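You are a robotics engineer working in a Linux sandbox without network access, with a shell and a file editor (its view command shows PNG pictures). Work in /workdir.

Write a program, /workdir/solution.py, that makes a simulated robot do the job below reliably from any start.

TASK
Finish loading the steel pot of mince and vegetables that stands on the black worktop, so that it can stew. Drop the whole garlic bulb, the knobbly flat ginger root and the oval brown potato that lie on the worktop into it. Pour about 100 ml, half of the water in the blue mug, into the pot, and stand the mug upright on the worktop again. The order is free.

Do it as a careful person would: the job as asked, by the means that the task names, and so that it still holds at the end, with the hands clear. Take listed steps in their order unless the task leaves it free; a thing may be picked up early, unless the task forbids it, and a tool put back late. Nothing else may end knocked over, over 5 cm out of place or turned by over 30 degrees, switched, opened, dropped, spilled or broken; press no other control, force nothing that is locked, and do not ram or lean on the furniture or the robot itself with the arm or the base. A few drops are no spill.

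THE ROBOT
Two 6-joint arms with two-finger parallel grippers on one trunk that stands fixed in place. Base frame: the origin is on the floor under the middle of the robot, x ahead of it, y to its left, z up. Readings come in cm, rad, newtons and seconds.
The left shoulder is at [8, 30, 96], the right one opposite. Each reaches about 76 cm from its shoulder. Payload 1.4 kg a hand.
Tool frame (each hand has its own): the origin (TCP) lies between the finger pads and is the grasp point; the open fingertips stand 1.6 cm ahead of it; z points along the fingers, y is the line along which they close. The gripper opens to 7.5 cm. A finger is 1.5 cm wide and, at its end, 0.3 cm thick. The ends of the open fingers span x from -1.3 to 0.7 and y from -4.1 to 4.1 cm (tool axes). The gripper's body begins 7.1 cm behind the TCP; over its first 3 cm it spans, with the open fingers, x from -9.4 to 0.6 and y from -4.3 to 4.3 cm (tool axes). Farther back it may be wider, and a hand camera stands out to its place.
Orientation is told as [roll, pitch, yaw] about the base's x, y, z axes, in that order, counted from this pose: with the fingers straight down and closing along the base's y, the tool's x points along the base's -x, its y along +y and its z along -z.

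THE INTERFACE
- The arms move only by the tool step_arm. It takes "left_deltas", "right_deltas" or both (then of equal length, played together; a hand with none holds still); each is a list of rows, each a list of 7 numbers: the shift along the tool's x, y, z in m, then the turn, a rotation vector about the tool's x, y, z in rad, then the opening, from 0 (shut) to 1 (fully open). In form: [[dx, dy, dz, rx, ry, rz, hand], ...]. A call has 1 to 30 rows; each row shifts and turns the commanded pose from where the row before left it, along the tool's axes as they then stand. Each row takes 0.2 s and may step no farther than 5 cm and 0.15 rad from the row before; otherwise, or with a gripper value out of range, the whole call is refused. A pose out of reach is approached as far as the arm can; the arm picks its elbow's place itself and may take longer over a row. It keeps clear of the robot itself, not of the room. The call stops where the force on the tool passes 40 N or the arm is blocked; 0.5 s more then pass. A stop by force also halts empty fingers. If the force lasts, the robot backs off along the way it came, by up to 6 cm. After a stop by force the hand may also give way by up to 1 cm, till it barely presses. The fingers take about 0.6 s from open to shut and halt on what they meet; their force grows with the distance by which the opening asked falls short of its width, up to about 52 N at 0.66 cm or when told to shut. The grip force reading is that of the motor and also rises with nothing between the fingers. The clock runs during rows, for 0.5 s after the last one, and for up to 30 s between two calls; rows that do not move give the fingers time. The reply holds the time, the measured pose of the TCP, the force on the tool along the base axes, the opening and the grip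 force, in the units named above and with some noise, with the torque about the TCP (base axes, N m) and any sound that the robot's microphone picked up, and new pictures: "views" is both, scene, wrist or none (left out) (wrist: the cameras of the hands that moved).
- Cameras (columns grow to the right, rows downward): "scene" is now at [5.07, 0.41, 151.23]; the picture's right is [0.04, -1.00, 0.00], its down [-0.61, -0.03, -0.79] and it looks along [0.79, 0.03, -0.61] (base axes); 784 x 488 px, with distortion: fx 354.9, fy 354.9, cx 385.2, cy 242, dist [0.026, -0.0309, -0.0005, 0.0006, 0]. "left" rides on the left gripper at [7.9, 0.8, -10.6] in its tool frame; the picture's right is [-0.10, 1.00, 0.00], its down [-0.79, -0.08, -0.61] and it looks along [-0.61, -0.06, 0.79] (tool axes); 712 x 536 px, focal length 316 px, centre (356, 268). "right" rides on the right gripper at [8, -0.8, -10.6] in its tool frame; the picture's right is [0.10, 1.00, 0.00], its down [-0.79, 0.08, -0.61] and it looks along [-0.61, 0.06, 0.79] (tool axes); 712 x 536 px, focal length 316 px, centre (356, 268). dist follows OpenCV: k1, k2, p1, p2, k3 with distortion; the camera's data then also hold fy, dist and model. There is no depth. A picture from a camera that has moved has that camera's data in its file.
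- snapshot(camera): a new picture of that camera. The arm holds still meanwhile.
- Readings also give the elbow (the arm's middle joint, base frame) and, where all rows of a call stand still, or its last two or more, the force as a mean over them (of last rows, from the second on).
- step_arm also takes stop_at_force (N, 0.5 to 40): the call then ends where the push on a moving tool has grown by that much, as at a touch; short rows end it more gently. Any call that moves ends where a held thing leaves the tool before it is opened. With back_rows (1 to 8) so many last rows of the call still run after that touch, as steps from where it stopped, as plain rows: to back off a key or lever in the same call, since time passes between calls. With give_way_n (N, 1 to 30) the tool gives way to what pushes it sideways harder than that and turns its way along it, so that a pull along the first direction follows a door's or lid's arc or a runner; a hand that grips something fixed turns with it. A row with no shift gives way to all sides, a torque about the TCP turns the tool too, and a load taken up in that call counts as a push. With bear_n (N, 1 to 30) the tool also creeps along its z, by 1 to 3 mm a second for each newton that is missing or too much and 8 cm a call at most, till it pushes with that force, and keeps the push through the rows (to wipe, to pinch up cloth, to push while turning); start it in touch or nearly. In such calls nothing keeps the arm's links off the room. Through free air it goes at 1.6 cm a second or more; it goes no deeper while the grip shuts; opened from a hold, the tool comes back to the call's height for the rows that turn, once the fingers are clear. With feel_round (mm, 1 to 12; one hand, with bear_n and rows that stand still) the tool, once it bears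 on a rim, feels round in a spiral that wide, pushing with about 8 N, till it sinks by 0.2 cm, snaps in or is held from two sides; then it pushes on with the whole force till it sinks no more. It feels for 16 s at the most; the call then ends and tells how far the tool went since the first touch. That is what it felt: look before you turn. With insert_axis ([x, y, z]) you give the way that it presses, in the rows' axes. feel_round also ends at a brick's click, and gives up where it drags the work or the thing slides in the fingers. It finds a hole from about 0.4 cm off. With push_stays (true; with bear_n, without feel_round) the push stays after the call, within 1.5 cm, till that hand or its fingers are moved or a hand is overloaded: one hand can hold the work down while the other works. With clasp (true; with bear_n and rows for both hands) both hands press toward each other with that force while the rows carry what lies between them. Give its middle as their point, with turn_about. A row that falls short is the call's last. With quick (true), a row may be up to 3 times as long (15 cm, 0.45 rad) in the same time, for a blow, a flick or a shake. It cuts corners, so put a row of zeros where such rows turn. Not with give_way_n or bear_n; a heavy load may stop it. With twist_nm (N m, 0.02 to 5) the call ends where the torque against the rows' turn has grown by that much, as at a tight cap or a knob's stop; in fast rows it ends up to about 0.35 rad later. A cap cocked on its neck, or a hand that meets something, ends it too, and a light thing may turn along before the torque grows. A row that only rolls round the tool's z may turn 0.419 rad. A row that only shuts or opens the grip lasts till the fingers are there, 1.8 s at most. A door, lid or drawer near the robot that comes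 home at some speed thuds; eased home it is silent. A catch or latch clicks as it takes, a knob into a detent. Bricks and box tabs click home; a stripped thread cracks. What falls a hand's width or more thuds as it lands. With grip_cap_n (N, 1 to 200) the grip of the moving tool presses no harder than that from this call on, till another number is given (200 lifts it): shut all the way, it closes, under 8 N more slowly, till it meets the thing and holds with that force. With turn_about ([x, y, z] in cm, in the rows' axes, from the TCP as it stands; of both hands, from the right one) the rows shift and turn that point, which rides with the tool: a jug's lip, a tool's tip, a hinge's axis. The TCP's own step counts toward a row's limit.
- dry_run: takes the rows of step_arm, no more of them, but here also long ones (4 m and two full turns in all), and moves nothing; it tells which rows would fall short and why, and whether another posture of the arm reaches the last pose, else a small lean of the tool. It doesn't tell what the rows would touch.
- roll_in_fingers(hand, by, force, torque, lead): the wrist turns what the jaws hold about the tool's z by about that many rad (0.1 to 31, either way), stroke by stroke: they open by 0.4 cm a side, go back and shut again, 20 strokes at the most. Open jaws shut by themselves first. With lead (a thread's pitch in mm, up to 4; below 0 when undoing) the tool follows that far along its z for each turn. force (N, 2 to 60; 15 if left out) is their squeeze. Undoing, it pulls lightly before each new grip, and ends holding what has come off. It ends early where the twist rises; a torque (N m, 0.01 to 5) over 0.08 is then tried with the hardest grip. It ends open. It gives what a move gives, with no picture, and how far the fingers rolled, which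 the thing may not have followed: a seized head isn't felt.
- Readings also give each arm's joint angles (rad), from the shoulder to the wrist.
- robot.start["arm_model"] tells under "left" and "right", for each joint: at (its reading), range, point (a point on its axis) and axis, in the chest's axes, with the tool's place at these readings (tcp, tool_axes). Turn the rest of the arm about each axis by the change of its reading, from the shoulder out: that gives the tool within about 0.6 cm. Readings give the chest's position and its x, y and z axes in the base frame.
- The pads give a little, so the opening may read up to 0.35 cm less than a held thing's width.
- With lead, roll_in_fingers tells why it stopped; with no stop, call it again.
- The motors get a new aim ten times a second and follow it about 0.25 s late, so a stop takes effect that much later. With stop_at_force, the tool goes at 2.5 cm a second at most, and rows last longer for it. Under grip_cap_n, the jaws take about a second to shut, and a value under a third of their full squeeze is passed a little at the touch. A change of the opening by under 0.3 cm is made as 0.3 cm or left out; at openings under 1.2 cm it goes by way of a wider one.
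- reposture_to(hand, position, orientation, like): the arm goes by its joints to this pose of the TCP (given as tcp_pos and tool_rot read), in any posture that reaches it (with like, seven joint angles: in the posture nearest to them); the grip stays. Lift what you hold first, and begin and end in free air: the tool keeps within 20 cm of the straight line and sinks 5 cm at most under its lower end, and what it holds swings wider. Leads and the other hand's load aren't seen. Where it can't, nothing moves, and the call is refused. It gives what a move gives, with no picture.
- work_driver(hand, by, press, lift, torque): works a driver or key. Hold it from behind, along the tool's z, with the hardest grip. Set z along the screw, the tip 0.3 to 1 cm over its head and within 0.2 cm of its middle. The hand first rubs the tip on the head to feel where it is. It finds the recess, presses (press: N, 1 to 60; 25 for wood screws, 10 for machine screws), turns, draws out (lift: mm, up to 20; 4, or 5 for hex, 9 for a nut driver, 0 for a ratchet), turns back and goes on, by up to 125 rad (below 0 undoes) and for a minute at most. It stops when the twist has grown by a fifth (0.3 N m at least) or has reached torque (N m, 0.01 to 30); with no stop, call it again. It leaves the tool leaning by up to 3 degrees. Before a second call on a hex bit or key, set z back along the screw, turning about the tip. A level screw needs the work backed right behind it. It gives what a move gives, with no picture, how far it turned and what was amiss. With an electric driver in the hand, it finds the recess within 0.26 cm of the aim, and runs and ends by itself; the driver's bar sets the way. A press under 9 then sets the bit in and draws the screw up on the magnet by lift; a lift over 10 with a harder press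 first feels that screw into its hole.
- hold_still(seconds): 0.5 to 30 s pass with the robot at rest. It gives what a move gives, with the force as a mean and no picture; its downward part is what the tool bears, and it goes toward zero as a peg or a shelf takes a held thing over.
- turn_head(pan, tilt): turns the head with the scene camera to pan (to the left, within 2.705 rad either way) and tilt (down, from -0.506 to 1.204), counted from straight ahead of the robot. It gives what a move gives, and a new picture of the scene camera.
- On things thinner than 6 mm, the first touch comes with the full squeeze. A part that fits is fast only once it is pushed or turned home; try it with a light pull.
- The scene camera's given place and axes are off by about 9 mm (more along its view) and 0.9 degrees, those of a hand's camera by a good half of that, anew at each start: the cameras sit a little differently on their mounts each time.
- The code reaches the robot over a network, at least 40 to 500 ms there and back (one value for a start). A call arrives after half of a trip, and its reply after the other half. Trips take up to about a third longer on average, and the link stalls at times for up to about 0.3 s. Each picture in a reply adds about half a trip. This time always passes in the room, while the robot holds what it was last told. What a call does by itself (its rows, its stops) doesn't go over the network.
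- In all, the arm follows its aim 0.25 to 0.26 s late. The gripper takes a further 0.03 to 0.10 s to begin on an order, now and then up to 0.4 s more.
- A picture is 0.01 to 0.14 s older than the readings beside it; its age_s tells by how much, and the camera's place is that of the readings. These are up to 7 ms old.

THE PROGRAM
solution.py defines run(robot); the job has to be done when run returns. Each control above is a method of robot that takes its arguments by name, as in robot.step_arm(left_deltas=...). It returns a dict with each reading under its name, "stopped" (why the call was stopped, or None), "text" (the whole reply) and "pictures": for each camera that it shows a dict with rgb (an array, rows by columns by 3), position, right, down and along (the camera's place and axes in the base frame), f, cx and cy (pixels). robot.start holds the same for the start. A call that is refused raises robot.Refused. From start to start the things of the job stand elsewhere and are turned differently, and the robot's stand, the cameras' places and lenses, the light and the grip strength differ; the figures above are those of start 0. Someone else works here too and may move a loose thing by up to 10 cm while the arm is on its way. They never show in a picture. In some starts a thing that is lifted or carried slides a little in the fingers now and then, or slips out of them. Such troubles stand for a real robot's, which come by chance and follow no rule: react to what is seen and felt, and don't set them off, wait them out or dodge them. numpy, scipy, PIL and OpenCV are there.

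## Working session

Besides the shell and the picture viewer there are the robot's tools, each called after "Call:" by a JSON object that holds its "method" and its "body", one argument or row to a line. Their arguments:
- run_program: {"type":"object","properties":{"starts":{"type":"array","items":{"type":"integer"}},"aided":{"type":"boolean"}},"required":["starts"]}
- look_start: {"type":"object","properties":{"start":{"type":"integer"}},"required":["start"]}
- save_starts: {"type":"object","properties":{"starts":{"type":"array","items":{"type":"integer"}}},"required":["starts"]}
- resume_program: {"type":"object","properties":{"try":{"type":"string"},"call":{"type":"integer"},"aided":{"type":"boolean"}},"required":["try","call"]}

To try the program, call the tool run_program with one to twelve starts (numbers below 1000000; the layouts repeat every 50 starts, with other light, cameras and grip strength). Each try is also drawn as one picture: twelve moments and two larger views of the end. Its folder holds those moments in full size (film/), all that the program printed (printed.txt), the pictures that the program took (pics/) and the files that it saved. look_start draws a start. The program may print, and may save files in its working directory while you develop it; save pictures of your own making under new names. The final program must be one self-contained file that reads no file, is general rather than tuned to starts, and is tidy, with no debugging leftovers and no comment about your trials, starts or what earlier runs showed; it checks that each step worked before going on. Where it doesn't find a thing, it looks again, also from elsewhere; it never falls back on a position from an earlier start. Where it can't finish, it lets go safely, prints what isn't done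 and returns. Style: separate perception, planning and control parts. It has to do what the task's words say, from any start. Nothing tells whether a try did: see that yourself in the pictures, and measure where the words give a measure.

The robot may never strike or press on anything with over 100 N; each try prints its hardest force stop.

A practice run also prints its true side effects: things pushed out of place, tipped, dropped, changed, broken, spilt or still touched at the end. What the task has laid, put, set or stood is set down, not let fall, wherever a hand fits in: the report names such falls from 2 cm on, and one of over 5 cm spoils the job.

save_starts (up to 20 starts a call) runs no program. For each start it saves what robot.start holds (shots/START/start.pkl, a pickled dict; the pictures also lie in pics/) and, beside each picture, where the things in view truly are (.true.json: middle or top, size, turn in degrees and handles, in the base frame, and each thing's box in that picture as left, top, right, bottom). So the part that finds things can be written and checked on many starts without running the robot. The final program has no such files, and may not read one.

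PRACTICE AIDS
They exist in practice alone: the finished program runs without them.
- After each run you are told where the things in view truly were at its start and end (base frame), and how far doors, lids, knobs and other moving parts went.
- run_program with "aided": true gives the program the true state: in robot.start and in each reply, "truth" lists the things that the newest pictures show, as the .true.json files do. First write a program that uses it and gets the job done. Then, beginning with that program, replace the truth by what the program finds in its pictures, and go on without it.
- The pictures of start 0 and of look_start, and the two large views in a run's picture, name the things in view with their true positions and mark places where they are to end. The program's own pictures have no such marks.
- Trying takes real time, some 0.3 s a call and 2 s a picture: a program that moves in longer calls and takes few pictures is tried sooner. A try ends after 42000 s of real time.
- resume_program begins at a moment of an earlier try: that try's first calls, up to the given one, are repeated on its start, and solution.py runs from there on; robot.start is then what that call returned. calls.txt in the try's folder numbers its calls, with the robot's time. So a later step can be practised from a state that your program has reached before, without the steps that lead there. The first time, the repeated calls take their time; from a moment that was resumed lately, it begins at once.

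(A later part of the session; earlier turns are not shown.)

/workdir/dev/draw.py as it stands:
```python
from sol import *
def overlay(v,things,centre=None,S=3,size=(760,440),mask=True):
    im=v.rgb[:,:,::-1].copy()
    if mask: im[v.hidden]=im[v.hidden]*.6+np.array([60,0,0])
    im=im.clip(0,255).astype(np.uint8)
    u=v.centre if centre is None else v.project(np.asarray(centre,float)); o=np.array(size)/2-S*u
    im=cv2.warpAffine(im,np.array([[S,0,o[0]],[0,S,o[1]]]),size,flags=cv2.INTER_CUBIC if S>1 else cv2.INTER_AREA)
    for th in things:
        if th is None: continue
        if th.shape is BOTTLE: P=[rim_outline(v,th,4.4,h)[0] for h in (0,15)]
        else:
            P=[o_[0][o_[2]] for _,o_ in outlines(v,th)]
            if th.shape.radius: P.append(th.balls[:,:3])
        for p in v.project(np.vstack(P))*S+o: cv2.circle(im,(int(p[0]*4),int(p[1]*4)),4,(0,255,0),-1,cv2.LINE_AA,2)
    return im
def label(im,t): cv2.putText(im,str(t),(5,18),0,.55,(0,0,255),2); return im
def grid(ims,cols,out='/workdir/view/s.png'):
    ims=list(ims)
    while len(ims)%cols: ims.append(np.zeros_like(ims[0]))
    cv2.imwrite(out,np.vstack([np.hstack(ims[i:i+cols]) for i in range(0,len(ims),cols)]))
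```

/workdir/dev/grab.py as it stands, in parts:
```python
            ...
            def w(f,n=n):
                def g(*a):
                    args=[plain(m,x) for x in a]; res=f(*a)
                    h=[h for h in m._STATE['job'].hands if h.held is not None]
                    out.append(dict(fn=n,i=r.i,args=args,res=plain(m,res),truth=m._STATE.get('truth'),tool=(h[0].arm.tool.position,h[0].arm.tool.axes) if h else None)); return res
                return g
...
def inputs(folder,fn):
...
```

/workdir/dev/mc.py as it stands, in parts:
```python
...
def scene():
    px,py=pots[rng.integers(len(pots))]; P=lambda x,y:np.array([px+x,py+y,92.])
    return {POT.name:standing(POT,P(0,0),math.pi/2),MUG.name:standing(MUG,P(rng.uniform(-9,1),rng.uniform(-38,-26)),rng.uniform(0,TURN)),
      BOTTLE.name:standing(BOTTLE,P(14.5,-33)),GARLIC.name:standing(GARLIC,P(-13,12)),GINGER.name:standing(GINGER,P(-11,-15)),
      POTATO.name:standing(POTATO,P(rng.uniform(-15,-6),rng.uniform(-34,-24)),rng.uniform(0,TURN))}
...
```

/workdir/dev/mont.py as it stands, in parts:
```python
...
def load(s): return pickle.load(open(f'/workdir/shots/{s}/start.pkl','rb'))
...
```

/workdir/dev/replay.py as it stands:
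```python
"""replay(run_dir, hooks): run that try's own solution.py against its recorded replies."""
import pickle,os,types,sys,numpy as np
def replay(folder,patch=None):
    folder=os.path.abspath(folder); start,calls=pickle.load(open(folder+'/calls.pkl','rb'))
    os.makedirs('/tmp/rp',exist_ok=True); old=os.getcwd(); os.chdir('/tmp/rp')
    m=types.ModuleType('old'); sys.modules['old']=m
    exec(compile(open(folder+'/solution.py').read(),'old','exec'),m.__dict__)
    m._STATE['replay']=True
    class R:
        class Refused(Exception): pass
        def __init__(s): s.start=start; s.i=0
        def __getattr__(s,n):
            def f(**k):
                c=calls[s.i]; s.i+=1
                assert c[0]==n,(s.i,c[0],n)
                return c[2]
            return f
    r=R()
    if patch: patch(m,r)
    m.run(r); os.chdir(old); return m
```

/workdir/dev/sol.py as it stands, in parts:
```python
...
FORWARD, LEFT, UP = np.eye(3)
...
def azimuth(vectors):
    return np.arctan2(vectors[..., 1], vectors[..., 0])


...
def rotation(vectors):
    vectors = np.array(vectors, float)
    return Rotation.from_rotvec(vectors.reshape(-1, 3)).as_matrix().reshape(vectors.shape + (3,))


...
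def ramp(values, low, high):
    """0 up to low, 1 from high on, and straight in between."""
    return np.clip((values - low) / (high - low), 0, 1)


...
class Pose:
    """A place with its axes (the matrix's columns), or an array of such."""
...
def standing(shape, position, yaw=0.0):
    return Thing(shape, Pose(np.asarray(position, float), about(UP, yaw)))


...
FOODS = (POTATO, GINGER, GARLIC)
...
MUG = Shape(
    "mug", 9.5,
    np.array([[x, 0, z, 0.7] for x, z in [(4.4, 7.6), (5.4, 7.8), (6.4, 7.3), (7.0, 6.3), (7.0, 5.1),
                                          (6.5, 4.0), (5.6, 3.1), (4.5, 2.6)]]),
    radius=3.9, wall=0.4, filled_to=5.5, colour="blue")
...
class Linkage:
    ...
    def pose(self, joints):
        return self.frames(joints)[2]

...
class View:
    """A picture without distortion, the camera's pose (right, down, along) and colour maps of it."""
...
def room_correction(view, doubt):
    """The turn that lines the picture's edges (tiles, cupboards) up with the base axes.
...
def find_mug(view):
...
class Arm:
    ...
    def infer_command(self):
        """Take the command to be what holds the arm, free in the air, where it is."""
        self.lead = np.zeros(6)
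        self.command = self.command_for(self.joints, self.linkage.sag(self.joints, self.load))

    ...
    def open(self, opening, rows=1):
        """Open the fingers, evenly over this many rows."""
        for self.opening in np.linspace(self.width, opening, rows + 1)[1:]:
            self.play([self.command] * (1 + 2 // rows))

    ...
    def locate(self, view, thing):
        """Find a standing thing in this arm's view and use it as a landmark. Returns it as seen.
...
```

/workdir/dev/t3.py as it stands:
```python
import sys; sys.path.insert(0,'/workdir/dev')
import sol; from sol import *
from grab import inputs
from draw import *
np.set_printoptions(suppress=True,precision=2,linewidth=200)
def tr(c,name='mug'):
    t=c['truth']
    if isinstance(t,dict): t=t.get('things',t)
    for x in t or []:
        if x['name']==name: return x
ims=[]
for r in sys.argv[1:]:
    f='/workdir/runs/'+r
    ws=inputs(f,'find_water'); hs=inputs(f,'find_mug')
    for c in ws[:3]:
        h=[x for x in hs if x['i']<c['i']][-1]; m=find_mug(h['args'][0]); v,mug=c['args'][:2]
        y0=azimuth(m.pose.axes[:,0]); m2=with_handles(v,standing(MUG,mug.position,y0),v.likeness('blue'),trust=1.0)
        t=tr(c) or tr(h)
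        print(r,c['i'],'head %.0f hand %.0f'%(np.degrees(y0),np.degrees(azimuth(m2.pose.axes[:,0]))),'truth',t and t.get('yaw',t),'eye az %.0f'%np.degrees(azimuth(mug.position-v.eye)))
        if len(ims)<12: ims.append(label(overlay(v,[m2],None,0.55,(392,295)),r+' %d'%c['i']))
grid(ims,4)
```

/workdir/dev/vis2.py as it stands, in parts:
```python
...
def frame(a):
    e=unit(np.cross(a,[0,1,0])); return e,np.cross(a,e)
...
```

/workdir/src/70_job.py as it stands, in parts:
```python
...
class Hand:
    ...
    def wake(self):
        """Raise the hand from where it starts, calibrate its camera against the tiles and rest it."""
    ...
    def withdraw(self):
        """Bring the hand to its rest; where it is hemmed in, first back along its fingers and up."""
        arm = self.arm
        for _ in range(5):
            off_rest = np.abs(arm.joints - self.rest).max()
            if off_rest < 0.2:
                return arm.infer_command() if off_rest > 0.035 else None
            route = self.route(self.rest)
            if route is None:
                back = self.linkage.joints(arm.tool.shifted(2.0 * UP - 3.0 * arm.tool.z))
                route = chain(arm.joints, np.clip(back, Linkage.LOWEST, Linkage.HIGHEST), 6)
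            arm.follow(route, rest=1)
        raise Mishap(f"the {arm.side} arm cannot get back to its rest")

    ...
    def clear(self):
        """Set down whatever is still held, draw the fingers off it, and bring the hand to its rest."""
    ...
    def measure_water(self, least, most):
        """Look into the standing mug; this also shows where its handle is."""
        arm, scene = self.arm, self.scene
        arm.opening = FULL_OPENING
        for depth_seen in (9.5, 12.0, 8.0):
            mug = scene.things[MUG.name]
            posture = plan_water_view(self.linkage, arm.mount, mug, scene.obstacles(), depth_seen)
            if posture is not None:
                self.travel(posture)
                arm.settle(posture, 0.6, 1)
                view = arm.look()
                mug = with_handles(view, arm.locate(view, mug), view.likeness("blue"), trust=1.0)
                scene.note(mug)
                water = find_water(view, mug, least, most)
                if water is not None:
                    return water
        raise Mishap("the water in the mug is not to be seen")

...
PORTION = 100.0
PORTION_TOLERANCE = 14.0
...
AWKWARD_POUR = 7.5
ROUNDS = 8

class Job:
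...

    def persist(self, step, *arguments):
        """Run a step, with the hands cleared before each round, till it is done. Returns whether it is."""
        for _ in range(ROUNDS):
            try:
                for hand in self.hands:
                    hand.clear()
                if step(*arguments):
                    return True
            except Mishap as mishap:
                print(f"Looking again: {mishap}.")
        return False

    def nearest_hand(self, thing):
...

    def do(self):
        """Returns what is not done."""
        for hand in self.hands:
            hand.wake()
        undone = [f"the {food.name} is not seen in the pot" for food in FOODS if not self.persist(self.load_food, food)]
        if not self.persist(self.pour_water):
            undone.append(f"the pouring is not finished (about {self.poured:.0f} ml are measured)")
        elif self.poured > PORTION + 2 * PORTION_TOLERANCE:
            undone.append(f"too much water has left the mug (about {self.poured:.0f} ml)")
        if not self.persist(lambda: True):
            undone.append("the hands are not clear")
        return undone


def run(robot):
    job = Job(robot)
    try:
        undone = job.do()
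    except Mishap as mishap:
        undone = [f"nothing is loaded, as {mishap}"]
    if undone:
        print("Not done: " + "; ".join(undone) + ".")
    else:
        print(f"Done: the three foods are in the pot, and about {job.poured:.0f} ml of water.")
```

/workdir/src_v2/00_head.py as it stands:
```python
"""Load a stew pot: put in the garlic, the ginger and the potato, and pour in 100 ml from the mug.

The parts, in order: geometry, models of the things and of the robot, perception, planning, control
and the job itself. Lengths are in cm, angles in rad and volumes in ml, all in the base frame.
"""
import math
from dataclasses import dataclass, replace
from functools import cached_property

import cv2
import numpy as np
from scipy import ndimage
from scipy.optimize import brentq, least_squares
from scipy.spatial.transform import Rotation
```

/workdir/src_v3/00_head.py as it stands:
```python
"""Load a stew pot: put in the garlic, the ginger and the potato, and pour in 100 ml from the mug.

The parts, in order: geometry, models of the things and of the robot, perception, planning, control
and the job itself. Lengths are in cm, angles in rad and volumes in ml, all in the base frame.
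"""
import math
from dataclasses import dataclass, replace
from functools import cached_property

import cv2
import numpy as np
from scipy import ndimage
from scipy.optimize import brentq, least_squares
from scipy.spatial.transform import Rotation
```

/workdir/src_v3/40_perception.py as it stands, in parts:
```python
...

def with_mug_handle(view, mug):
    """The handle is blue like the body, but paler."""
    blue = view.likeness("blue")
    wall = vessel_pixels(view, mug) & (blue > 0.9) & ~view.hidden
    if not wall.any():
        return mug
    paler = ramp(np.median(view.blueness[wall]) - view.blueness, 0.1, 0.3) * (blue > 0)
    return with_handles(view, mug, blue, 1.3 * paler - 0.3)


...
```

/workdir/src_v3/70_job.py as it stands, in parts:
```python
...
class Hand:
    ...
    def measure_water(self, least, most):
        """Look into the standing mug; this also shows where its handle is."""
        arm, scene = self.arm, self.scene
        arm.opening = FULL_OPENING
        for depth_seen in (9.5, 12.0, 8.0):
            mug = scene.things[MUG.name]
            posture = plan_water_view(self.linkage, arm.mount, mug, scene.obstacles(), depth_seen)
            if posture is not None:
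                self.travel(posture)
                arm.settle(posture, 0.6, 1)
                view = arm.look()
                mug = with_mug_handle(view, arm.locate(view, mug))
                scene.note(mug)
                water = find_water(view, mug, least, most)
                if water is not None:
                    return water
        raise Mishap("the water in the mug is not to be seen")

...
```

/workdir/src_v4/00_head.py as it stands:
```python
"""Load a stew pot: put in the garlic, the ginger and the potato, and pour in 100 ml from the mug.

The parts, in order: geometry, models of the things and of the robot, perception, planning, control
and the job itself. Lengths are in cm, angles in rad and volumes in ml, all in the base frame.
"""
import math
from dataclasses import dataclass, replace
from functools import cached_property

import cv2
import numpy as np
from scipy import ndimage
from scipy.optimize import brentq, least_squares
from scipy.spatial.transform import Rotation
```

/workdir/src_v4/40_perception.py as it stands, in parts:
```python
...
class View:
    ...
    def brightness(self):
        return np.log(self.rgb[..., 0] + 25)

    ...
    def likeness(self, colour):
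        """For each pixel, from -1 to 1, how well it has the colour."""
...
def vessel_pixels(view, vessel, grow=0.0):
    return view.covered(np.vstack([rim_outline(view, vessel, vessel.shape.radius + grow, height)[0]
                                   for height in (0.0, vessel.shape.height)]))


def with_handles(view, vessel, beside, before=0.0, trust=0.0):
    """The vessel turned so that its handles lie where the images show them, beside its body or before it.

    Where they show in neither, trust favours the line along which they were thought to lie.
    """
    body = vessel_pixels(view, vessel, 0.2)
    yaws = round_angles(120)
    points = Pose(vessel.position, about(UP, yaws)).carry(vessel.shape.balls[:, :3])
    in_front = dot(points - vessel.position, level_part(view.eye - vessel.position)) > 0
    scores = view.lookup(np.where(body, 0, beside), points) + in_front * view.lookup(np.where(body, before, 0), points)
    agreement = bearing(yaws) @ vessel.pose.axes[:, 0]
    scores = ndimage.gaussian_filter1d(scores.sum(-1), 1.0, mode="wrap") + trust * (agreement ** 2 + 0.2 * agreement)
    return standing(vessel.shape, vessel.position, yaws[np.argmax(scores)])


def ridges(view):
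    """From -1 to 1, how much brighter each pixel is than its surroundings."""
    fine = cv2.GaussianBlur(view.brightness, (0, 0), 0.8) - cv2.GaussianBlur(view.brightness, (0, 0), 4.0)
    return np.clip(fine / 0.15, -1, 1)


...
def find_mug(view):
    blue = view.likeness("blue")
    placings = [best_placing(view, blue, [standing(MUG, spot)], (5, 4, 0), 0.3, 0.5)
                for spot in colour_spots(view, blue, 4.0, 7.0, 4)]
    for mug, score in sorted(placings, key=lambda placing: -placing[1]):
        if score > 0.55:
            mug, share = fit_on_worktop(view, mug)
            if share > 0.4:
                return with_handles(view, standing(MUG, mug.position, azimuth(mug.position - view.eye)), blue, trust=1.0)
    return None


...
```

View /workdir/view/s.png

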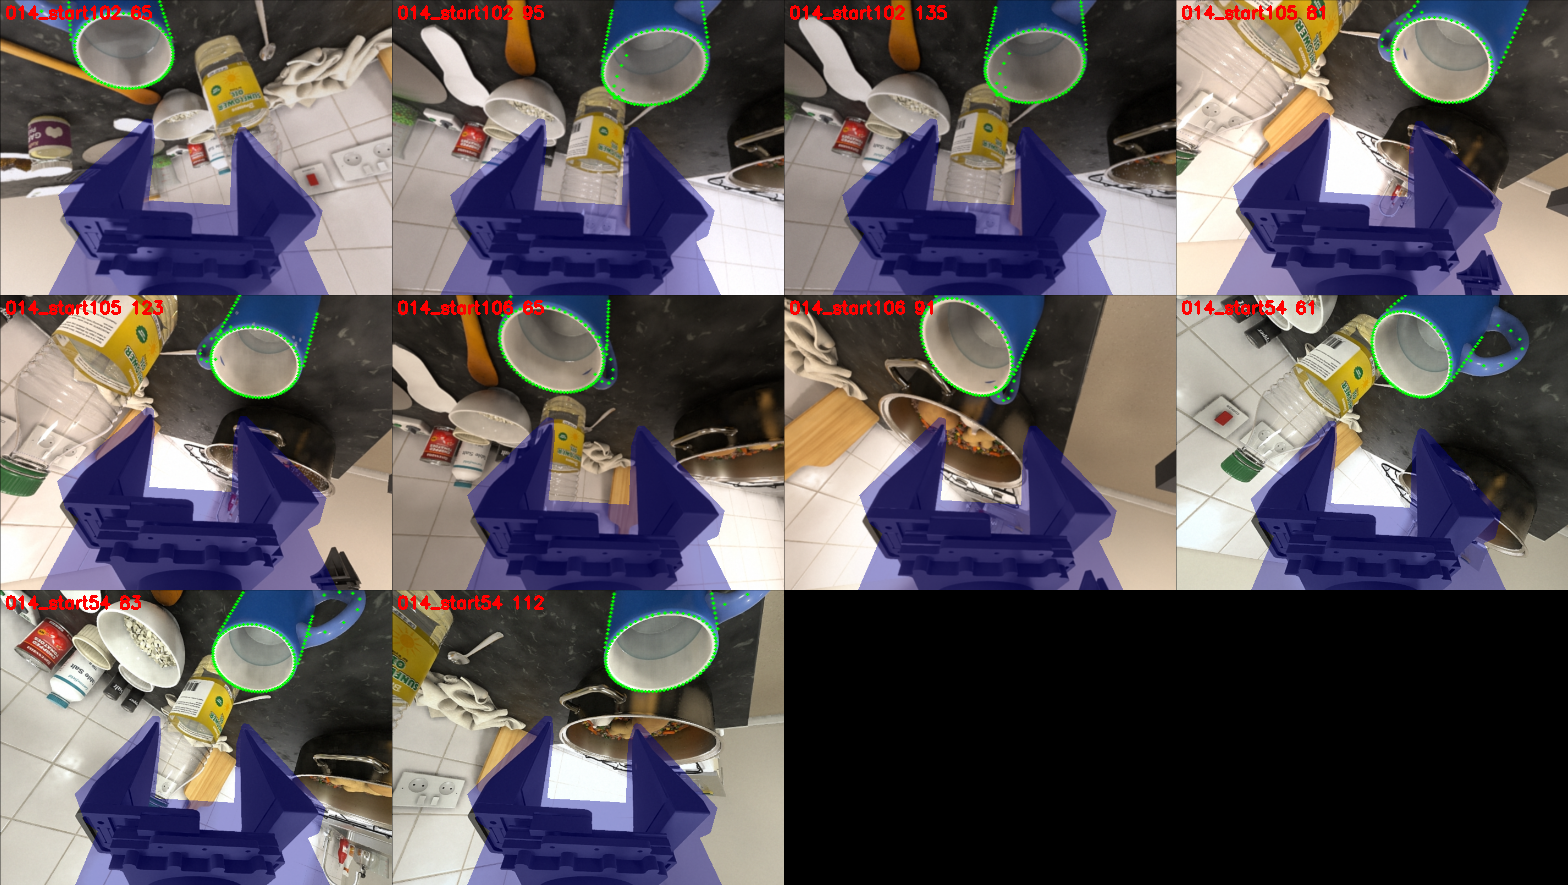

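```bash
cd /workdir; ls shots | tr '\n' ' '; for r in runs/013_*; do [ -f $r/inputs.pkl ] || python3 dev/grab.py $r >/dev/null 2>&1; done; ls runs/*/inputs.pkl; cat > dev/t5.py <<'E'
import sys,glob,json,pickle; sys.path.insert(0,'/workdir/dev')
import sol; from sol import *
from grab import inputs
from draw import *
def tr(t,name='mug'):
    if isinstance(t,dict): t=t.get('things',t)
    for x in t or []:
        if x['name']==name: return x
def cases():
    for f in sorted(glob.glob('/workdir/runs/*/inputs.pkl')):
        last=None
        for c in inputs(f[:-11],'find_mug'):
            t=tr(c['truth'])
            if t and t['tilt']<5 and (last is None or abs(t['yaw']-last)>4):
                last=t['yaw']; yield f[14:-11]+' %d'%c['i'],c['args'][0],t['yaw']
    for f in sorted(glob.glob('/workdir/shots/*/start.pkl')):
        v=View(pickle.load(open(f,'rb'))['pictures']['scene']); v.camera=Pose(v.eye,rotation(room_correction(v,0.018)[0])@v.camera.axes)
        t=tr(json.load(open(glob.glob(f[:-9]+'pics/*scene.true.json')[0])))
        if t: yield f[15:-10],v,t['yaw']
if __name__=='__main__':
  ims=[]; w=lambda a:(a+180)%360-180
  for n,v,y in cases():
    m=find_mug(v)
    if m is None: print(n,'none'); continue
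    az=np.degrees(azimuth(m.position-v.eye)); e=np.degrees(azimuth(m.pose.axes[:,0]))
    rel=w(y-az); near=abs(rel)<40 or abs(rel)>140
    if near or abs(w(e-y))>15: print(n,'rel %.0f err %.0f'%(rel,w(e-y)))
    if near and len(ims)<24: ims.append(label(overlay(v,[],m.position+5*UP,3.2,(230,230),False),n[-12:]+' %.0f'%rel))
  grid(ims,6)
E
python3 dev/t5.py
```

```text
0 1 10 11 12 13 14 15 16 17 18 19 2 3 4 5 6 7 8 9 runs/011_start14/inputs.pkl
runs/011_start18/inputs.pkl
runs/011_start50/inputs.pkl
runs/011_start54/inputs.pkl
runs/013_start100/inputs.pkl
runs/013_start101/inputs.pkl
runs/013_start102/inputs.pkl
runs/013_start103/inputs.pkl
runs/013_start104/inputs.pkl
runs/013_start105/inputs.pkl
runs/014_start102/inputs.pkl
runs/014_start105/inputs.pkl
runs/014_start106/inputs.pkl
runs/014_start54/inputs.pkl
011_start18 11 rel 6 err -7
011_start18 91 rel 15 err -16
011_start18 132 rel 7 err -7
011_start50 132 rel -30 err -4
011_start54 11 rel -168 err 167
011_start54 106 rel -166 err 165
011_start54 132 rel -174 err 175
011_start54 151 rel 172 err -172
011_start54 184 rel 179 err -178
013_start102 11 rel -144 err -0
013_start102 119 rel -149 err 2
013_start103 11 rel -8 err 9
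013_start103 108 rel -13 err 14
013_start104 11 rel -169 err 170
013_start105 11 rel 36 err -1
014_start102 11 rel -144 err -0
014_start102 93 rel -155 err 155
014_start102 133 rel -152 err 152
014_start105 11 rel 36 err -1
014_start54 11 rel -168 err 167
014_start54 110 rel -159 err 2
014_start54 149 rel -176 err 176
1 none
10 rel 32 err -31
11 rel 167 err -168
16 rel 7 err -7
17 rel -109 err 108
18 rel 7 err -7
19 rel -128 err 127
2 rel -145 err -0
3 rel -9 err 9
4 rel -169 err 170
5 rel 34 err 2
7 rel 16 err -15
8 rel 150 err -150
```

View /workdir/view/s.png

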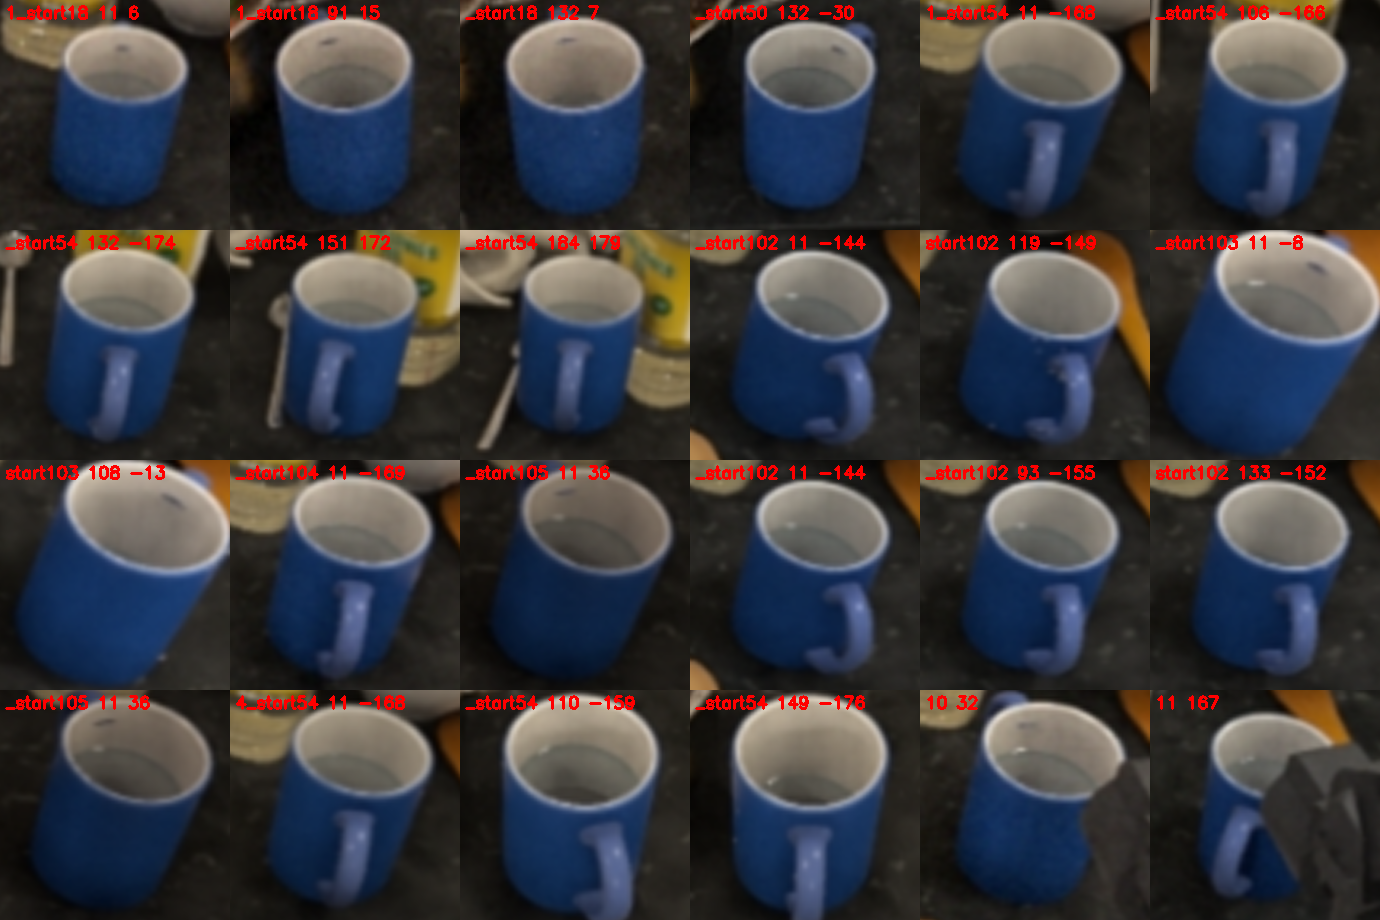

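```bash
cd /workdir; python3 - <<'E'
p='src/40_perception.py'; s=open(p).read()
s=s.replace('''def ridges(view):''','''def with_mug_handle(view, mug):
    """The mug turned to where its handle shows: blue beside its wall, and a lighter blue before it."""
    blue = view.likeness("blue")
    wall = view.brightness[vessel_pixels(view, mug) & (blue > 0)]
    lighter = ramp(view.brightness - (np.median(wall) if len(wall) else 0.0), 0.15, 0.55)
    return with_handles(view, mug, blue, np.minimum(blue, 2 * lighter - 1), trust=1.0)


def ridges(view):''')
s=s.replace('''                return with_handles(view, standing(MUG, mug.position, azimuth(mug.position - view.eye)), blue, trust=1.0)''',
'''                return with_mug_handle(view, standing(MUG, mug.position, azimuth(mug.position - view.eye)))''')
s=s.replace("def with_handles(view, vessel, beside, before=0.0, trust=0.0):","def with_handles(view, vessel, beside, before, trust=0.0):")
open(p,'w').write(s)
p='src/70_job.py'; s=open(p).read()
s=s.replace('''mug = with_handles(view, arm.locate(view, mug), view.likeness("blue"), trust=1.0)''','''mug = with_mug_handle(view, arm.locate(view, mug))''')
open(p,'w').write(s)
p='dev/t3.py'; s=open(p).read()
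s=s.replace("m2=with_handles(v,standing(MUG,mug.position,y0),v.likeness('blue'),trust=1.0)","m2=with_mug_handle(v,standing(MUG,mug.position,y0))")
open(p,'w').write(s)
E
python3 dev/build.py rec; python3 dev/t5.py | tr '\n' ';'; echo; python3 dev/t3.py $(ls runs/*/inputs.pkl | cut -d/ -f2)
```

```text
011_start18 11 rel 6 err -7;011_start18 91 rel 15 err -16;011_start18 132 rel 7 err -7;011_start50 132 rel -30 err -4;011_start54 11 rel -168 err 2;011_start54 106 rel -166 err 0;011_start54 132 rel -174 err -2;011_start54 151 rel 172 err -1;011_start54 184 rel 179 err 2;013_start102 11 rel -144 err -0;013_start102 119 rel -149 err -1;013_start103 11 rel -8 err 9;013_start103 108 rel -13 err 14;013_start104 11 rel -169 err -1;013_start105 11 rel 36 err -1;014_start102 11 rel -144 err -3;014_start102 93 rel -155 err -1;014_start102 133 rel -152 err -1;014_start105 11 rel 36 err -1;014_start54 11 rel -168 err 2;014_start54 110 rel -159 err 2;014_start54 149 rel -176 err 2;1 none;10 rel 32 err -31;11 rel 167 err 0;16 rel 7 err -7;17 rel -109 err 108;18 rel 7 err -7;19 rel -128 err 127;2 rel -145 err -3;3 rel -9 err 9;4 rel -169 err -1;5 rel 34 err 2;7 rel 16 err -15;8 rel 150 err 0;
011_start14 88 head -135 hand -132 truth -131.0 eye az -28
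011_start14 131 head -138 hand -135 truth -136.0 eye az -23
011_start18 67 head -18 hand -12 truth -11.0 eye az 31
011_start18 93 head 0 hand 12 truth 16.0 eye az -61
011_start18 134 head 0 hand 3 truth 7.0 eye az 64
011_start50 79 head -99 hand -99 truth -96.0 eye az 41
011_start50 101 head -99 hand -96 truth -95.0 eye az -24
011_start50 134 head -42 hand -39 truth -38.0 eye az 55
011_start54 87 head 168 hand 165 truth 166.0 eye az 11
011_start54 109 head 174 hand 174 truth 174.0 eye az 26
011_start54 122 head 174 hand 174 truth 172.0 eye az 31
013_start100 67 head -99 hand -96 truth -96.0 eye az -8
013_start100 97 head -75 hand -75 truth -74.0 eye az 41
013_start100 143 head -126 hand -123 truth -123.0 eye az -8
013_start101 62 head -153 hand -141 truth -151.0 eye az -34
013_start101 101 head -150 hand -150 truth -148.0 eye az -29
013_start102 61 head -171 hand -171 truth -171.0 eye az -47
013_start102 81 head -177 hand -174 truth -175.0 eye az 66
013_start102 121 head 180 hand 180 truth -179.0 eye az 63
013_start103 63 head -36 hand -42 truth -45.0 eye az 22
013_start103 65 head -36 hand -45 truth -45.0 eye az 23
013_start103 67 head -36 hand -45 truth -45.0 eye az 15
013_start104 62 head 165 hand 168 truth 166.0 eye az 41
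013_start104 101 head 168 hand 165 truth 166.0 eye az 39
013_start105 67 head 6 hand 6 truth 7.0 eye az 68
013_start105 110 head -30 hand -6 truth 5.0 eye az 29
014_start102 65 head -174 hand -168 truth -171.0 eye az -50
014_start102 95 head 177 hand 174 truth 178.0 eye az 33
014_start102 135 head 180 hand 180 truth -179.0 eye az 32
014_start105 81 head 6 hand 6 truth 7.0 eye az 67
014_start105 123 head 6 hand 6 truth 5.0 eye az 66
014_start106 65 head 69 hand 66 truth 65.0 eye az 2
014_start106 91 head 108 hand 102 truth 103.0 eye az 40
014_start54 61 head 168 hand 168 truth 166.0 eye az 37
014_start54 83 head 168 hand 168 truth 169.0 eye az 36
014_start54 112 head -168 hand -171 truth -170.0 eye az 71
```

```bash
cd /workdir; python3 - <<'E'
p='src/70_job.py'; s=open(p).read()
s=s.replace('''            if off_rest < 0.2:
                return arm.infer_command() if off_rest > 0.035 else None
''','''            if off_rest < 0.2:
                if off_rest > 0.035:
                    arm.infer_command()
                return
''')
s=s.replace('''    def persist(self, step, *arguments):
        """Run a step, with the hands cleared before each round, till it is done. Returns whether it is."""
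        for _ in range(ROUNDS):
            try:
                for hand in self.hands:
                    hand.clear()
                if step(*arguments):
                    return True
            except Mishap as mishap:
                print(f"Looking again: {mishap}.")
        return False
''','''    def persist(self, step):
        """Run a step, with the hands cleared before each round, till it is done. Returns whether it is."""
        for _ in range(ROUNDS):
            try:
                for hand in self.hands:
                    hand.clear()
                if step():
                    return True
            except (Mishap, ValueError) as mishap:
                print(f"Looking again: {mishap}.")
        return False
''')
a=s.index('    def do(self):'); b=s.index('def run(robot)')
s=s[:a]+'''    def do(self):
        """Returns what is not done. A part that fails gets a second turn, as the others may have made room."""
        for hand in self.hands:
            hand.wake()
        parts = {f"the {food.name} is not seen in the pot": partial(self.load_food, food) for food in FOODS}
        parts["the water is not poured, or the mug not stood up again"] = self.pour_water
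        for _ in range(2):
            parts = {fault: step for fault, step in parts.items() if not self.persist(step)}
        undone = list(parts)
        if self.poured > PORTION + 2 * PORTION_TOLERANCE:
            undone.append(f"too much water has left the mug (about {self.poured:.0f} ml)")
        if not self.persist(lambda: True):
            undone.append("the hands are not clear")
        return undone


'''+s[b:]
s=s.replace("ROUNDS = 8","ROUNDS = 6")
open(p,'w').write(s)
p='src/00_head.py'; s=open(p).read()
s=s.replace("import cached_property","import cached_property, partial")
s=s.replace('''perception, planning, control
and the job itself. Lengths are in cm, angles in rad and volumes in ml, all in the base frame.''','''perception, planning, control,
the skills that join these three, and the job itself. Lengths are in cm, angles in rad and volumes in ml;
places are in the base frame unless another is named.''')
open(p,'w').write(s)
E
python3 dev/build.py rec; awk 'length>120{print FILENAME":"FNR": "length}' src/*.py
```

```text
src/40_perception.py:432: 121
src/50_planning.py:78: 122
src/50_planning.py:102: 121
src/50_planning.py:378: 124
src/70_job.py:80: 123
src/70_job.py:430: 123
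```

Call:
{"method": "run_program", "body": {
  "starts": [107,108,109,110,111,112],
  "aided": true
}}

```text
start 107: the program ran to its end; ended at 284 s after 98 calls; force stops 0; side effects: none; picture: runs/018_start107/film.png
truly, at the start (base frame, cm): garlic bulb middle [43.0, 15.4, 94.6], turned -90.0 degrees; steel pot middle [56.0, 3.4, 97.3], turned -90.0 degrees; ginger root middle [45.0, -11.6, 93.4], turned 0.0 degrees; potato middle [41.0, -22.2, 94.6], turned -83.0 degrees; mug middle [57.0, -30.1, 96.7], turned -15.0 degrees; black worktop top [74.0, -56.0, 92.0], turned -90.0 degrees; front right burner knob middle [47.3, 33.0, 82.8], turned to 0.0 degrees (shut 0.0, open 170.0); wooden spoon middle [54.1, -44.6, 92.6], turned 0.0 degrees; garlic paste jar middle [54.0, -60.0, 97.1], turned -90.0 degrees; jar lid middle [54.0, -60.0, 102.0], turned -90.0 degrees; medium burner cap middle [64.2, 43.1, 91.9], turned -90.0 degrees; left pan cupboard door middle [42.9, -44.1, 51.6], turned to 0.0 degrees (shut 0.0, open 108.0); sunflower oil bottle middle [70.5, -29.6, 105.6], turned -120.0 degrees; onion bowl middle [73.5, -42.1, 95.7], turned -90.0 degrees
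truly, at the end (base frame, cm): garlic bulb middle [49.0, 9.1, 97.4], turned -102.0 degrees; steel pot middle [56.0, 3.4, 97.3], turned -90.0 degrees; ginger root middle [57.1, 8.0, 97.0], turned -21.0 degrees; potato middle [52.2, 1.3, 96.9], turned -142.0 degrees; mug middle [56.9, -29.9, 96.7], turned -15.0 degrees; black worktop top [74.0, -56.0, 92.0], turned -90.0 degrees; jar lid middle [54.0, -60.0, 102.0], turned -90.0 degrees; wooden spoon middle [54.1, -44.6, 92.6], turned 0.0 degrees; garlic paste jar middle [54.0, -60.0, 97.1], turned -90.0 degrees; back right burner knob middle [47.3, 40.5, 82.8], turned to 0.0 degrees (shut 0.0, open 170.0); front right burner knob middle [47.3, 33.0, 82.8], turned to 0.0 degrees (shut 0.0, open 170.0); oven temperature knob middle [47.3, 61.8, 82.8], turned to 0.0 degrees (shut 0.0, open 270.0); medium burner cap middle [64.2, 43.1, 91.9], turned -90.0 degrees
truly, parts that move: front right burner knob turns from 0 (shut) to 170 (open) degrees: 0 at the start, 0 to 0 on the way, 0 at the end; left pan cupboard door turns from 0 (shut) to 108 (open) degrees: 0 at the start, 0 to 0 on the way, 0 at the end; back right burner knob turns from 0 (shut) to 170 (open) degrees: 0 at the start, 0 to 0 on the way, 0 at the end; oven temperature knob turns from 0 (shut) to 270 (open) degrees: 0 at the start, 0 to 0 on the way, 0 at the end; top drawer slides from 0 (shut) to 475 (open) mm: 0 at the start, 0 to 0 on the way, 0 at the end; second drawer slides from 0 (shut) to 475 (open) mm: 0 at the start, 0 to 0 on the way, 0 at the end
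Done: the three foods are in the pot, and about 95 ml of water.

start 108: the program ran to its end; ended at 288 s after 112 calls; force stops 0; side effects: none; picture: runs/018_start108/film.png
truly, at the start (base frame, cm): garlic bulb middle [43.0, 18.8, 94.6], turned -90.0 degrees; steel pot middle [56.0, 6.8, 97.3], turned -90.0 degrees; ginger root middle [45.0, -8.2, 93.4], turned 0.0 degrees; potato middle [41.5, -18.4, 94.6], turned 92.0 degrees; mug middle [56.4, -24.3, 96.7], turned 123.0 degrees; black worktop top [74.0, -51.0, 92.0], turned -90.0 degrees; front right burner knob middle [47.3, 38.0, 82.8], turned to 0.0 degrees (shut 0.0, open 170.0); wooden spoon middle [54.1, -41.2, 92.6], turned 0.0 degrees; garlic paste jar middle [54.0, -55.0, 97.1], turned -90.0 degrees; jar lid middle [54.0, -55.0, 102.0], turned -90.0 degrees; medium burner cap middle [64.2, 48.1, 91.9], turned -90.0 degrees; left pan cupboard door middle [42.9, -39.1, 51.6], turned to 0.0 degrees (shut 0.0, open 108.0); sunflower oil bottle middle [70.5, -26.2, 105.6], turned -120.0 degrees; top drawer middle [62.7, 3.0, 78.9], slid to 0.0 (shut 0.0, open 47.5); onion bowl middle [73.5, -38.7, 95.7], turned -90.0 degrees
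truly, at the end (base frame, cm): garlic bulb middle [62.3, 3.0, 96.8], turned -76.0 degrees; steel pot middle [56.0, 6.8, 97.3], turned -90.0 degrees; ginger root middle [59.2, 12.9, 97.2], turned -28.0 degrees; potato middle [53.2, 6.5, 96.9], turned 29.0 degrees; mug middle [56.7, -24.8, 96.7], turned 136.0 degrees; black worktop top [74.0, -51.0, 92.0], turned -90.0 degrees; jar lid middle [54.0, -55.0, 102.0], turned -90.0 degrees; garlic paste jar middle [54.0, -55.0, 97.1], turned -90.0 degrees; wooden spoon middle [54.1, -41.2, 92.6], turned 0.0 degrees; front right burner knob middle [47.3, 38.0, 82.8], turned to 0.0 degrees (shut 0.0, open 170.0); back right burner knob middle [47.3, 45.5, 82.8], turned to 0.0 degrees (shut 0.0, open 170.0); medium burner cap middle [64.2, 48.1, 91.9], turned -90.0 degrees; oven temperature knob middle [47.3, 66.8, 82.8], turned to 0.0 degrees (shut 0.0, open 270.0)
truly, parts that move: front right burner knob turns from 0 (shut) to 170 (open) degrees: 0 at the start, 0 to 0 on the way, 0 at the end; left pan cupboard door turns from 0 (shut) to 108 (open) degrees: 0 at the start, 0 to 0 on the way, 0 at the end; top drawer slides from 0 (shut) to 475 (open) mm: 0 at the start, 0 to 0 on the way, 0 at the end; back right burner knob turns from 0 (shut) to 170 (open) degrees: 0 at the start, 0 to 0 on the way, 0 at the end; oven temperature knob turns from 0 (shut) to 270 (open) degrees: 0 at the start, 0 to 0 on the way, 0 at the end; second drawer slides from 0 (shut) to 475 (open) mm: 0 at the start, 0 to 0 on the way, 0 at the end
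Looking again: the ginger root is 1.8 cm from where it was.
Done: the three foods are in the pot, and about 92 ml of water.

start 109: the program ran to its end; ended at 318 s after 112 calls; force stops 0; side effects: none; picture: runs/018_start109/film.png
truly, at the start (base frame, cm): garlic bulb middle [43.0, 20.5, 94.6], turned -90.0 degrees; steel pot middle [56.0, 8.5, 97.3], turned -90.0 degrees; ginger root middle [45.0, -6.5, 93.4], turned 0.0 degrees; potato middle [42.0, -22.1, 94.6], turned -99.0 degrees; mug middle [51.6, -17.6, 96.7], turned -93.0 degrees; black worktop top [74.0, -51.0, 92.0], turned -90.0 degrees; front right burner knob middle [47.3, 38.0, 82.8], turned to 0.0 degrees (shut 0.0, open 170.0); wooden spoon middle [54.1, -39.5, 92.6], turned 0.0 degrees; garlic paste jar middle [54.0, -55.0, 97.1], turned -90.0 degrees; jar lid middle [54.0, -55.0, 102.0], turned -90.0 degrees; medium burner cap middle [64.2, 48.1, 91.9], turned -90.0 degrees; left pan cupboard door middle [42.9, -39.1, 51.6], turned to 0.0 degrees (shut 0.0, open 108.0); top drawer middle [62.7, 3.0, 78.9], slid to 0.0 (shut 0.0, open 47.5); onion bowl middle [73.5, -37.0, 95.7], turned -90.0 degrees
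truly, at the end (base frame, cm): garlic bulb middle [51.8, 16.0, 97.8], turned -100.0 degrees; steel pot middle [56.0, 8.5, 97.3], turned -90.0 degrees; ginger root middle [57.6, 10.9, 96.6], turned -51.0 degrees; potato middle [49.5, 5.4, 96.5], turned -155.0 degrees; mug middle [51.9, -18.0, 96.7], turned -97.0 degrees; black worktop top [74.0, -51.0, 92.0], turned -90.0 degrees; jar lid middle [54.0, -55.0, 102.0], turned -90.0 degrees; garlic paste jar middle [54.0, -55.0, 97.1], turned -90.0 degrees; wooden spoon middle [54.1, -39.5, 92.6], turned 0.0 degrees; back right burner knob middle [47.3, 45.5, 82.8], turned to 0.0 degrees (shut 0.0, open 170.0); front right burner knob middle [47.3, 38.0, 82.8], turned to 0.0 degrees (shut 0.0, open 170.0); medium burner cap middle [64.2, 48.1, 91.9], turned -90.0 degrees; oven temperature knob middle [47.3, 66.8, 82.8], turned to 0.0 degrees (shut 0.0, open 270.0)
truly, parts that move: front right burner knob turns from 0 (shut) to 170 (open) degrees: 0 at the start, 0 to 0 on the way, 0 at the end; left pan cupboard door turns from 0 (shut) to 108 (open) degrees: 0 at the start, 0 to 0 on the way, 0 at the end; top drawer slides from 0 (shut) to 475 (open) mm: 0 at the start, 0 to 0 on the way, 0 at the end; back right burner knob turns from 0 (shut) to 170 (open) degrees: 0 at the start, 0 to 0 on the way, 0 at the end; oven temperature knob turns from 0 (shut) to 270 (open) degrees: 0 at the start, 0 to 0 on the way, 0 at the end; second drawer slides from 0 (shut) to 475 (open) mm: 0 at the start, 0 to 0 on the way, 0 at the end
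Looking again: the ginger root is 1.8 cm from where it was.
Looking again: the garlic bulb is not where it was.
Done: the three foods are in the pot, and about 94 ml of water.

start 110: the program ran to its end; ended at 281 s after 116 calls; force stops 0; side effects: none; picture: runs/018_start110/film.png
truly, at the start (base frame, cm): garlic bulb middle [40.7, 17.0, 94.6], turned -90.0 degrees; steel pot middle [53.7, 5.0, 97.3], turned -90.0 degrees; ginger root middle [42.7, -10.0, 93.4], turned 0.0 degrees; potato middle [41.2, -20.0, 94.6], turned 0.0 degrees; mug middle [54.1, -29.5, 96.7], turned 1.0 degrees; black worktop top [74.0, -56.0, 92.0], turned -90.0 degrees; front right burner knob middle [47.3, 33.0, 82.8], turned to 0.0 degrees (shut 0.0, open 170.0); wooden spoon middle [51.8, -43.0, 92.6], turned 0.0 degrees; oven temperature knob middle [47.3, 61.8, 82.8], turned to 0.0 degrees (shut 0.0, open 270.0); medium burner cap middle [64.2, 43.1, 91.9], turned -90.0 degrees; garlic paste jar middle [54.0, -60.0, 97.1], turned -90.0 degrees; sunflower oil bottle middle [68.2, -28.0, 105.6], turned -120.0 degrees; jar lid middle [54.0, -60.0, 102.0], turned -90.0 degrees; left pan cupboard door middle [42.9, -44.1, 51.6], turned to 0.0 degrees (shut 0.0, open 108.0); onion bowl middle [71.2, -40.5, 95.7], turned -90.0 degrees; teaspoon middle [70.2, -20.0, 92.7], turned -10.0 degrees
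truly, at the end (base frame, cm): garlic bulb middle [56.3, -1.6, 98.2], turned -135.0 degrees; steel pot middle [53.7, 5.0, 97.3], turned -90.0 degrees; ginger root middle [45.5, 7.4, 96.5], turned 0.0 degrees; potato middle [50.7, 5.4, 96.7], turned 33.0 degrees; mug middle [53.4, -28.9, 96.7], turned 1.0 degrees; black worktop top [74.0, -56.0, 92.0], turned -90.0 degrees; wooden spoon middle [51.8, -43.0, 92.6], turned 0.0 degrees; jar lid middle [54.0, -60.0, 102.0], turned -90.0 degrees; back right burner knob middle [47.3, 40.5, 82.8], turned to 0.0 degrees (shut 0.0, open 170.0); garlic paste jar middle [54.0, -60.0, 97.1], turned -90.0 degrees; front right burner knob middle [47.3, 33.0, 82.8], turned to 0.0 degrees (shut 0.0, open 170.0); oven temperature knob middle [47.3, 61.8, 82.8], turned to 0.0 degrees (shut 0.0, open 270.0); medium burner cap middle [64.2, 43.1, 91.9], turned -90.0 degrees; sunflower oil bottle middle [68.2, -28.0, 105.6], turned -120.0 degrees; lid middle [68.2, -28.0, 118.7], turned -120.0 degrees
truly, parts that move: front right burner knob turns from 0 (shut) to 170 (open) degrees: 0 at the start, 0 to 0 on the way, 0 at the end; oven temperature knob turns from 0 (shut) to 270 (open) degrees: 0 at the start, 0 to 0 on the way, 0 at the end; left pan cupboard door turns from 0 (shut) to 108 (open) degrees: 0 at the start, 0 to 0 on the way, 0 at the end; back right burner knob turns from 0 (shut) to 170 (open) degrees: 0 at the start, 0 to 0 on the way, 0 at the end; top drawer slides from 0 (shut) to 475 (open) mm: 0 at the start, 0 to 0 on the way, 0 at the end; second drawer slides from 0 (shut) to 475 (open) mm: 0 at the start, 0 to 0 on the way, 0 at the end
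Looking again: the left arm was stopped (stopped in row 7 (left hand): the held thing left the tool; the commanded pose is now the measured one).
Done: the three foods are in the pot, and about 100 ml of water.

start 111: the program ran to its end; ended at 305 s after 110 calls; force stops 0; side effects: none; picture: runs/018_start111/film.png
truly, at the start (base frame, cm): garlic bulb middle [43.0, 18.4, 94.6], turned -90.0 degrees; steel pot middle [56.0, 6.4, 97.3], turned -90.0 degrees; ginger root middle [45.0, -8.6, 93.4], turned 0.0 degrees; potato middle [47.1, -17.6, 94.6], turned 0.0 degrees; mug middle [49.9, -30.0, 96.7], turned 135.0 degrees; black worktop top [74.0, -51.0, 92.0], turned -90.0 degrees; front right burner knob middle [47.3, 38.0, 82.8], turned to 0.0 degrees (shut 0.0, open 170.0); wooden spoon middle [54.1, -41.6, 92.6], turned 0.0 degrees; garlic paste jar middle [54.0, -55.0, 97.1], turned -90.0 degrees; jar lid middle [54.0, -55.0, 102.0], turned -90.0 degrees; medium burner cap middle [64.2, 48.1, 91.9], turned -90.0 degrees; left pan cupboard door middle [42.9, -39.1, 51.6], turned to 0.0 degrees (shut 0.0, open 108.0); sunflower oil bottle middle [70.5, -26.6, 105.6], turned -120.0 degrees; top drawer middle [62.7, 3.0, 78.9], slid to 0.0 (shut 0.0, open 47.5); onion bowl middle [73.5, -39.1, 95.7], turned -90.0 degrees
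truly, at the end (base frame, cm): garlic bulb middle [46.0, 8.4, 96.4], turned -91.0 degrees; steel pot middle [56.0, 6.4, 97.3], turned -90.0 degrees; ginger root middle [57.8, 10.9, 97.0], turned -39.0 degrees; potato middle [53.9, 3.7, 97.0], turned 43.0 degrees; mug middle [50.6, -30.1, 96.7], turned 135.0 degrees; black worktop top [74.0, -51.0, 92.0], turned -90.0 degrees; jar lid middle [54.0, -55.0, 102.0], turned -90.0 degrees; garlic paste jar middle [54.0, -55.0, 97.1], turned -90.0 degrees; wooden spoon middle [54.1, -41.6, 92.6], turned 0.0 degrees; back right burner knob middle [47.3, 45.5, 82.8], turned to 0.0 degrees (shut 0.0, open 170.0); front right burner knob middle [47.3, 38.0, 82.8], turned to 0.0 degrees (shut 0.0, open 170.0); medium burner cap middle [64.2, 48.1, 91.9], turned -90.0 degrees; oven temperature knob middle [47.3, 66.8, 82.8], turned to 0.0 degrees (shut 0.0, open 270.0)
truly, parts that move: front right burner knob turns from 0 (shut) to 170 (open) degrees: 0 at the start, 0 to 0 on the way, 0 at the end; left pan cupboard door turns from 0 (shut) to 108 (open) degrees: 0 at the start, 0 to 0 on the way, 0 at the end; top drawer slides from 0 (shut) to 475 (open) mm: 0 at the start, 0 to 0 on the way, 0 at the end; back right burner knob turns from 0 (shut) to 170 (open) degrees: 0 at the start, 0 to 0 on the way, 0 at the end; oven temperature knob turns from 0 (shut) to 270 (open) degrees: 0 at the start, 0 to 0 on the way, 0 at the end; second drawer slides from 0 (shut) to 475 (open) mm: 0 at the start, 0 to 0 on the way, 0 at the end
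Done: the three foods are in the pot, and about 88 ml of water.

start 112: the program ran to its end; ended at 338 s after 147 calls; force stops 0; side effects: none; picture: runs/018_start112/film.png
truly, at the start (base frame, cm): garlic bulb middle [43.0, 13.6, 94.6], turned -90.0 degrees; steel pot middle [56.0, 1.6, 97.3], turned -90.0 degrees; ginger root middle [45.0, -13.4, 93.4], turned 0.0 degrees; potato middle [43.9, -32.4, 94.6], turned -86.0 degrees; mug middle [54.9, -30.4, 96.7], turned -82.0 degrees; black worktop top [74.0, -56.0, 92.0], turned -90.0 degrees; front right burner knob middle [47.3, 33.0, 82.8], turned to 0.0 degrees (shut 0.0, open 170.0); wooden spoon middle [54.1, -46.4, 92.6], turned 0.0 degrees; medium burner cap middle [64.2, 43.1, 91.9], turned -90.0 degrees; garlic paste jar middle [54.0, -60.0, 97.1], turned -90.0 degrees; jar lid middle [54.0, -60.0, 102.0], turned -90.0 degrees; left pan cupboard door middle [42.9, -44.1, 51.6], turned to 0.0 degrees (shut 0.0, open 108.0); sunflower oil bottle middle [70.5, -31.4, 105.6], turned -120.0 degrees; top drawer middle [62.7, -2.0, 78.9], slid to 0.0 (shut 0.0, open 47.5); teaspoon middle [72.5, -23.4, 92.7], turned -10.0 degrees
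truly, at the end (base frame, cm): garlic bulb middle [62.5, -2.5, 96.6], turned -72.0 degrees; steel pot middle [56.0, 1.6, 97.3], turned -90.0 degrees; ginger root middle [54.2, 7.3, 97.0], turned -9.0 degrees; potato middle [53.6, -0.5, 97.1], turned 34.0 degrees; mug middle [55.0, -30.2, 96.7], turned -80.0 degrees; black worktop top [74.0, -56.0, 92.0], turned -90.0 degrees; jar lid middle [54.0, -60.0, 102.0], turned -90.0 degrees; wooden spoon middle [54.1, -46.4, 92.6], turned 0.0 degrees; garlic paste jar middle [54.0, -60.0, 97.1], turned -90.0 degrees; back right burner knob middle [47.3, 40.5, 82.8], turned to 0.0 degrees (shut 0.0, open 170.0); front right burner knob middle [47.3, 33.0, 82.8], turned to 0.0 degrees (shut 0.0, open 170.0); oven temperature knob middle [47.3, 61.8, 82.8], turned to 0.0 degrees (shut 0.0, open 270.0); medium burner cap middle [64.2, 43.1, 91.9], turned -90.0 degrees; sunflower oil bottle middle [70.5, -31.4, 105.6], turned -120.0 degrees; lid middle [70.5, -31.4, 118.7], turned -120.0 degrees
truly, parts that move: front right burner knob turns from 0 (shut) to 170 (open) degrees: 0 at the start, 0 to 0 on the way, 0 at the end; left pan cupboard door turns from 0 (shut) to 108 (open) degrees: 0 at the start, 0 to 0 on the way, 0 at the end; top drawer slides from 0 (shut) to 475 (open) mm: 0 at the start, 0 to 0 on the way, 0 at the end; back right burner knob turns from 0 (shut) to 170 (open) degrees: 0 at the start, 0 to 0 on the way, 0 at the end; oven temperature knob turns from 0 (shut) to 270 (open) degrees: 0 at the start, 0 to 0 on the way, 0 at the end; second drawer slides from 0 (shut) to 475 (open) mm: 0 at the start, 0 to 0 on the way, 0 at the end
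Looking again: the potato is 2.4 cm from where it was.
Looking again: the ginger root is not where it was.
Looking again: the left arm cannot get back to its rest.
Looking again: the left arm cannot get back to its rest.
Looking again: the left arm cannot get back to its rest.
Looking again: the left arm cannot get back to its rest.
Looking again: the left arm was stopped (stopped in row 4 (right hand): the arm was blocked; the commanded pose is now the measured one).
Looking again: the garlic bulb is 3.2 cm from where it was.
Done: the three foods are in the pot, and about 100 ml of water.
```

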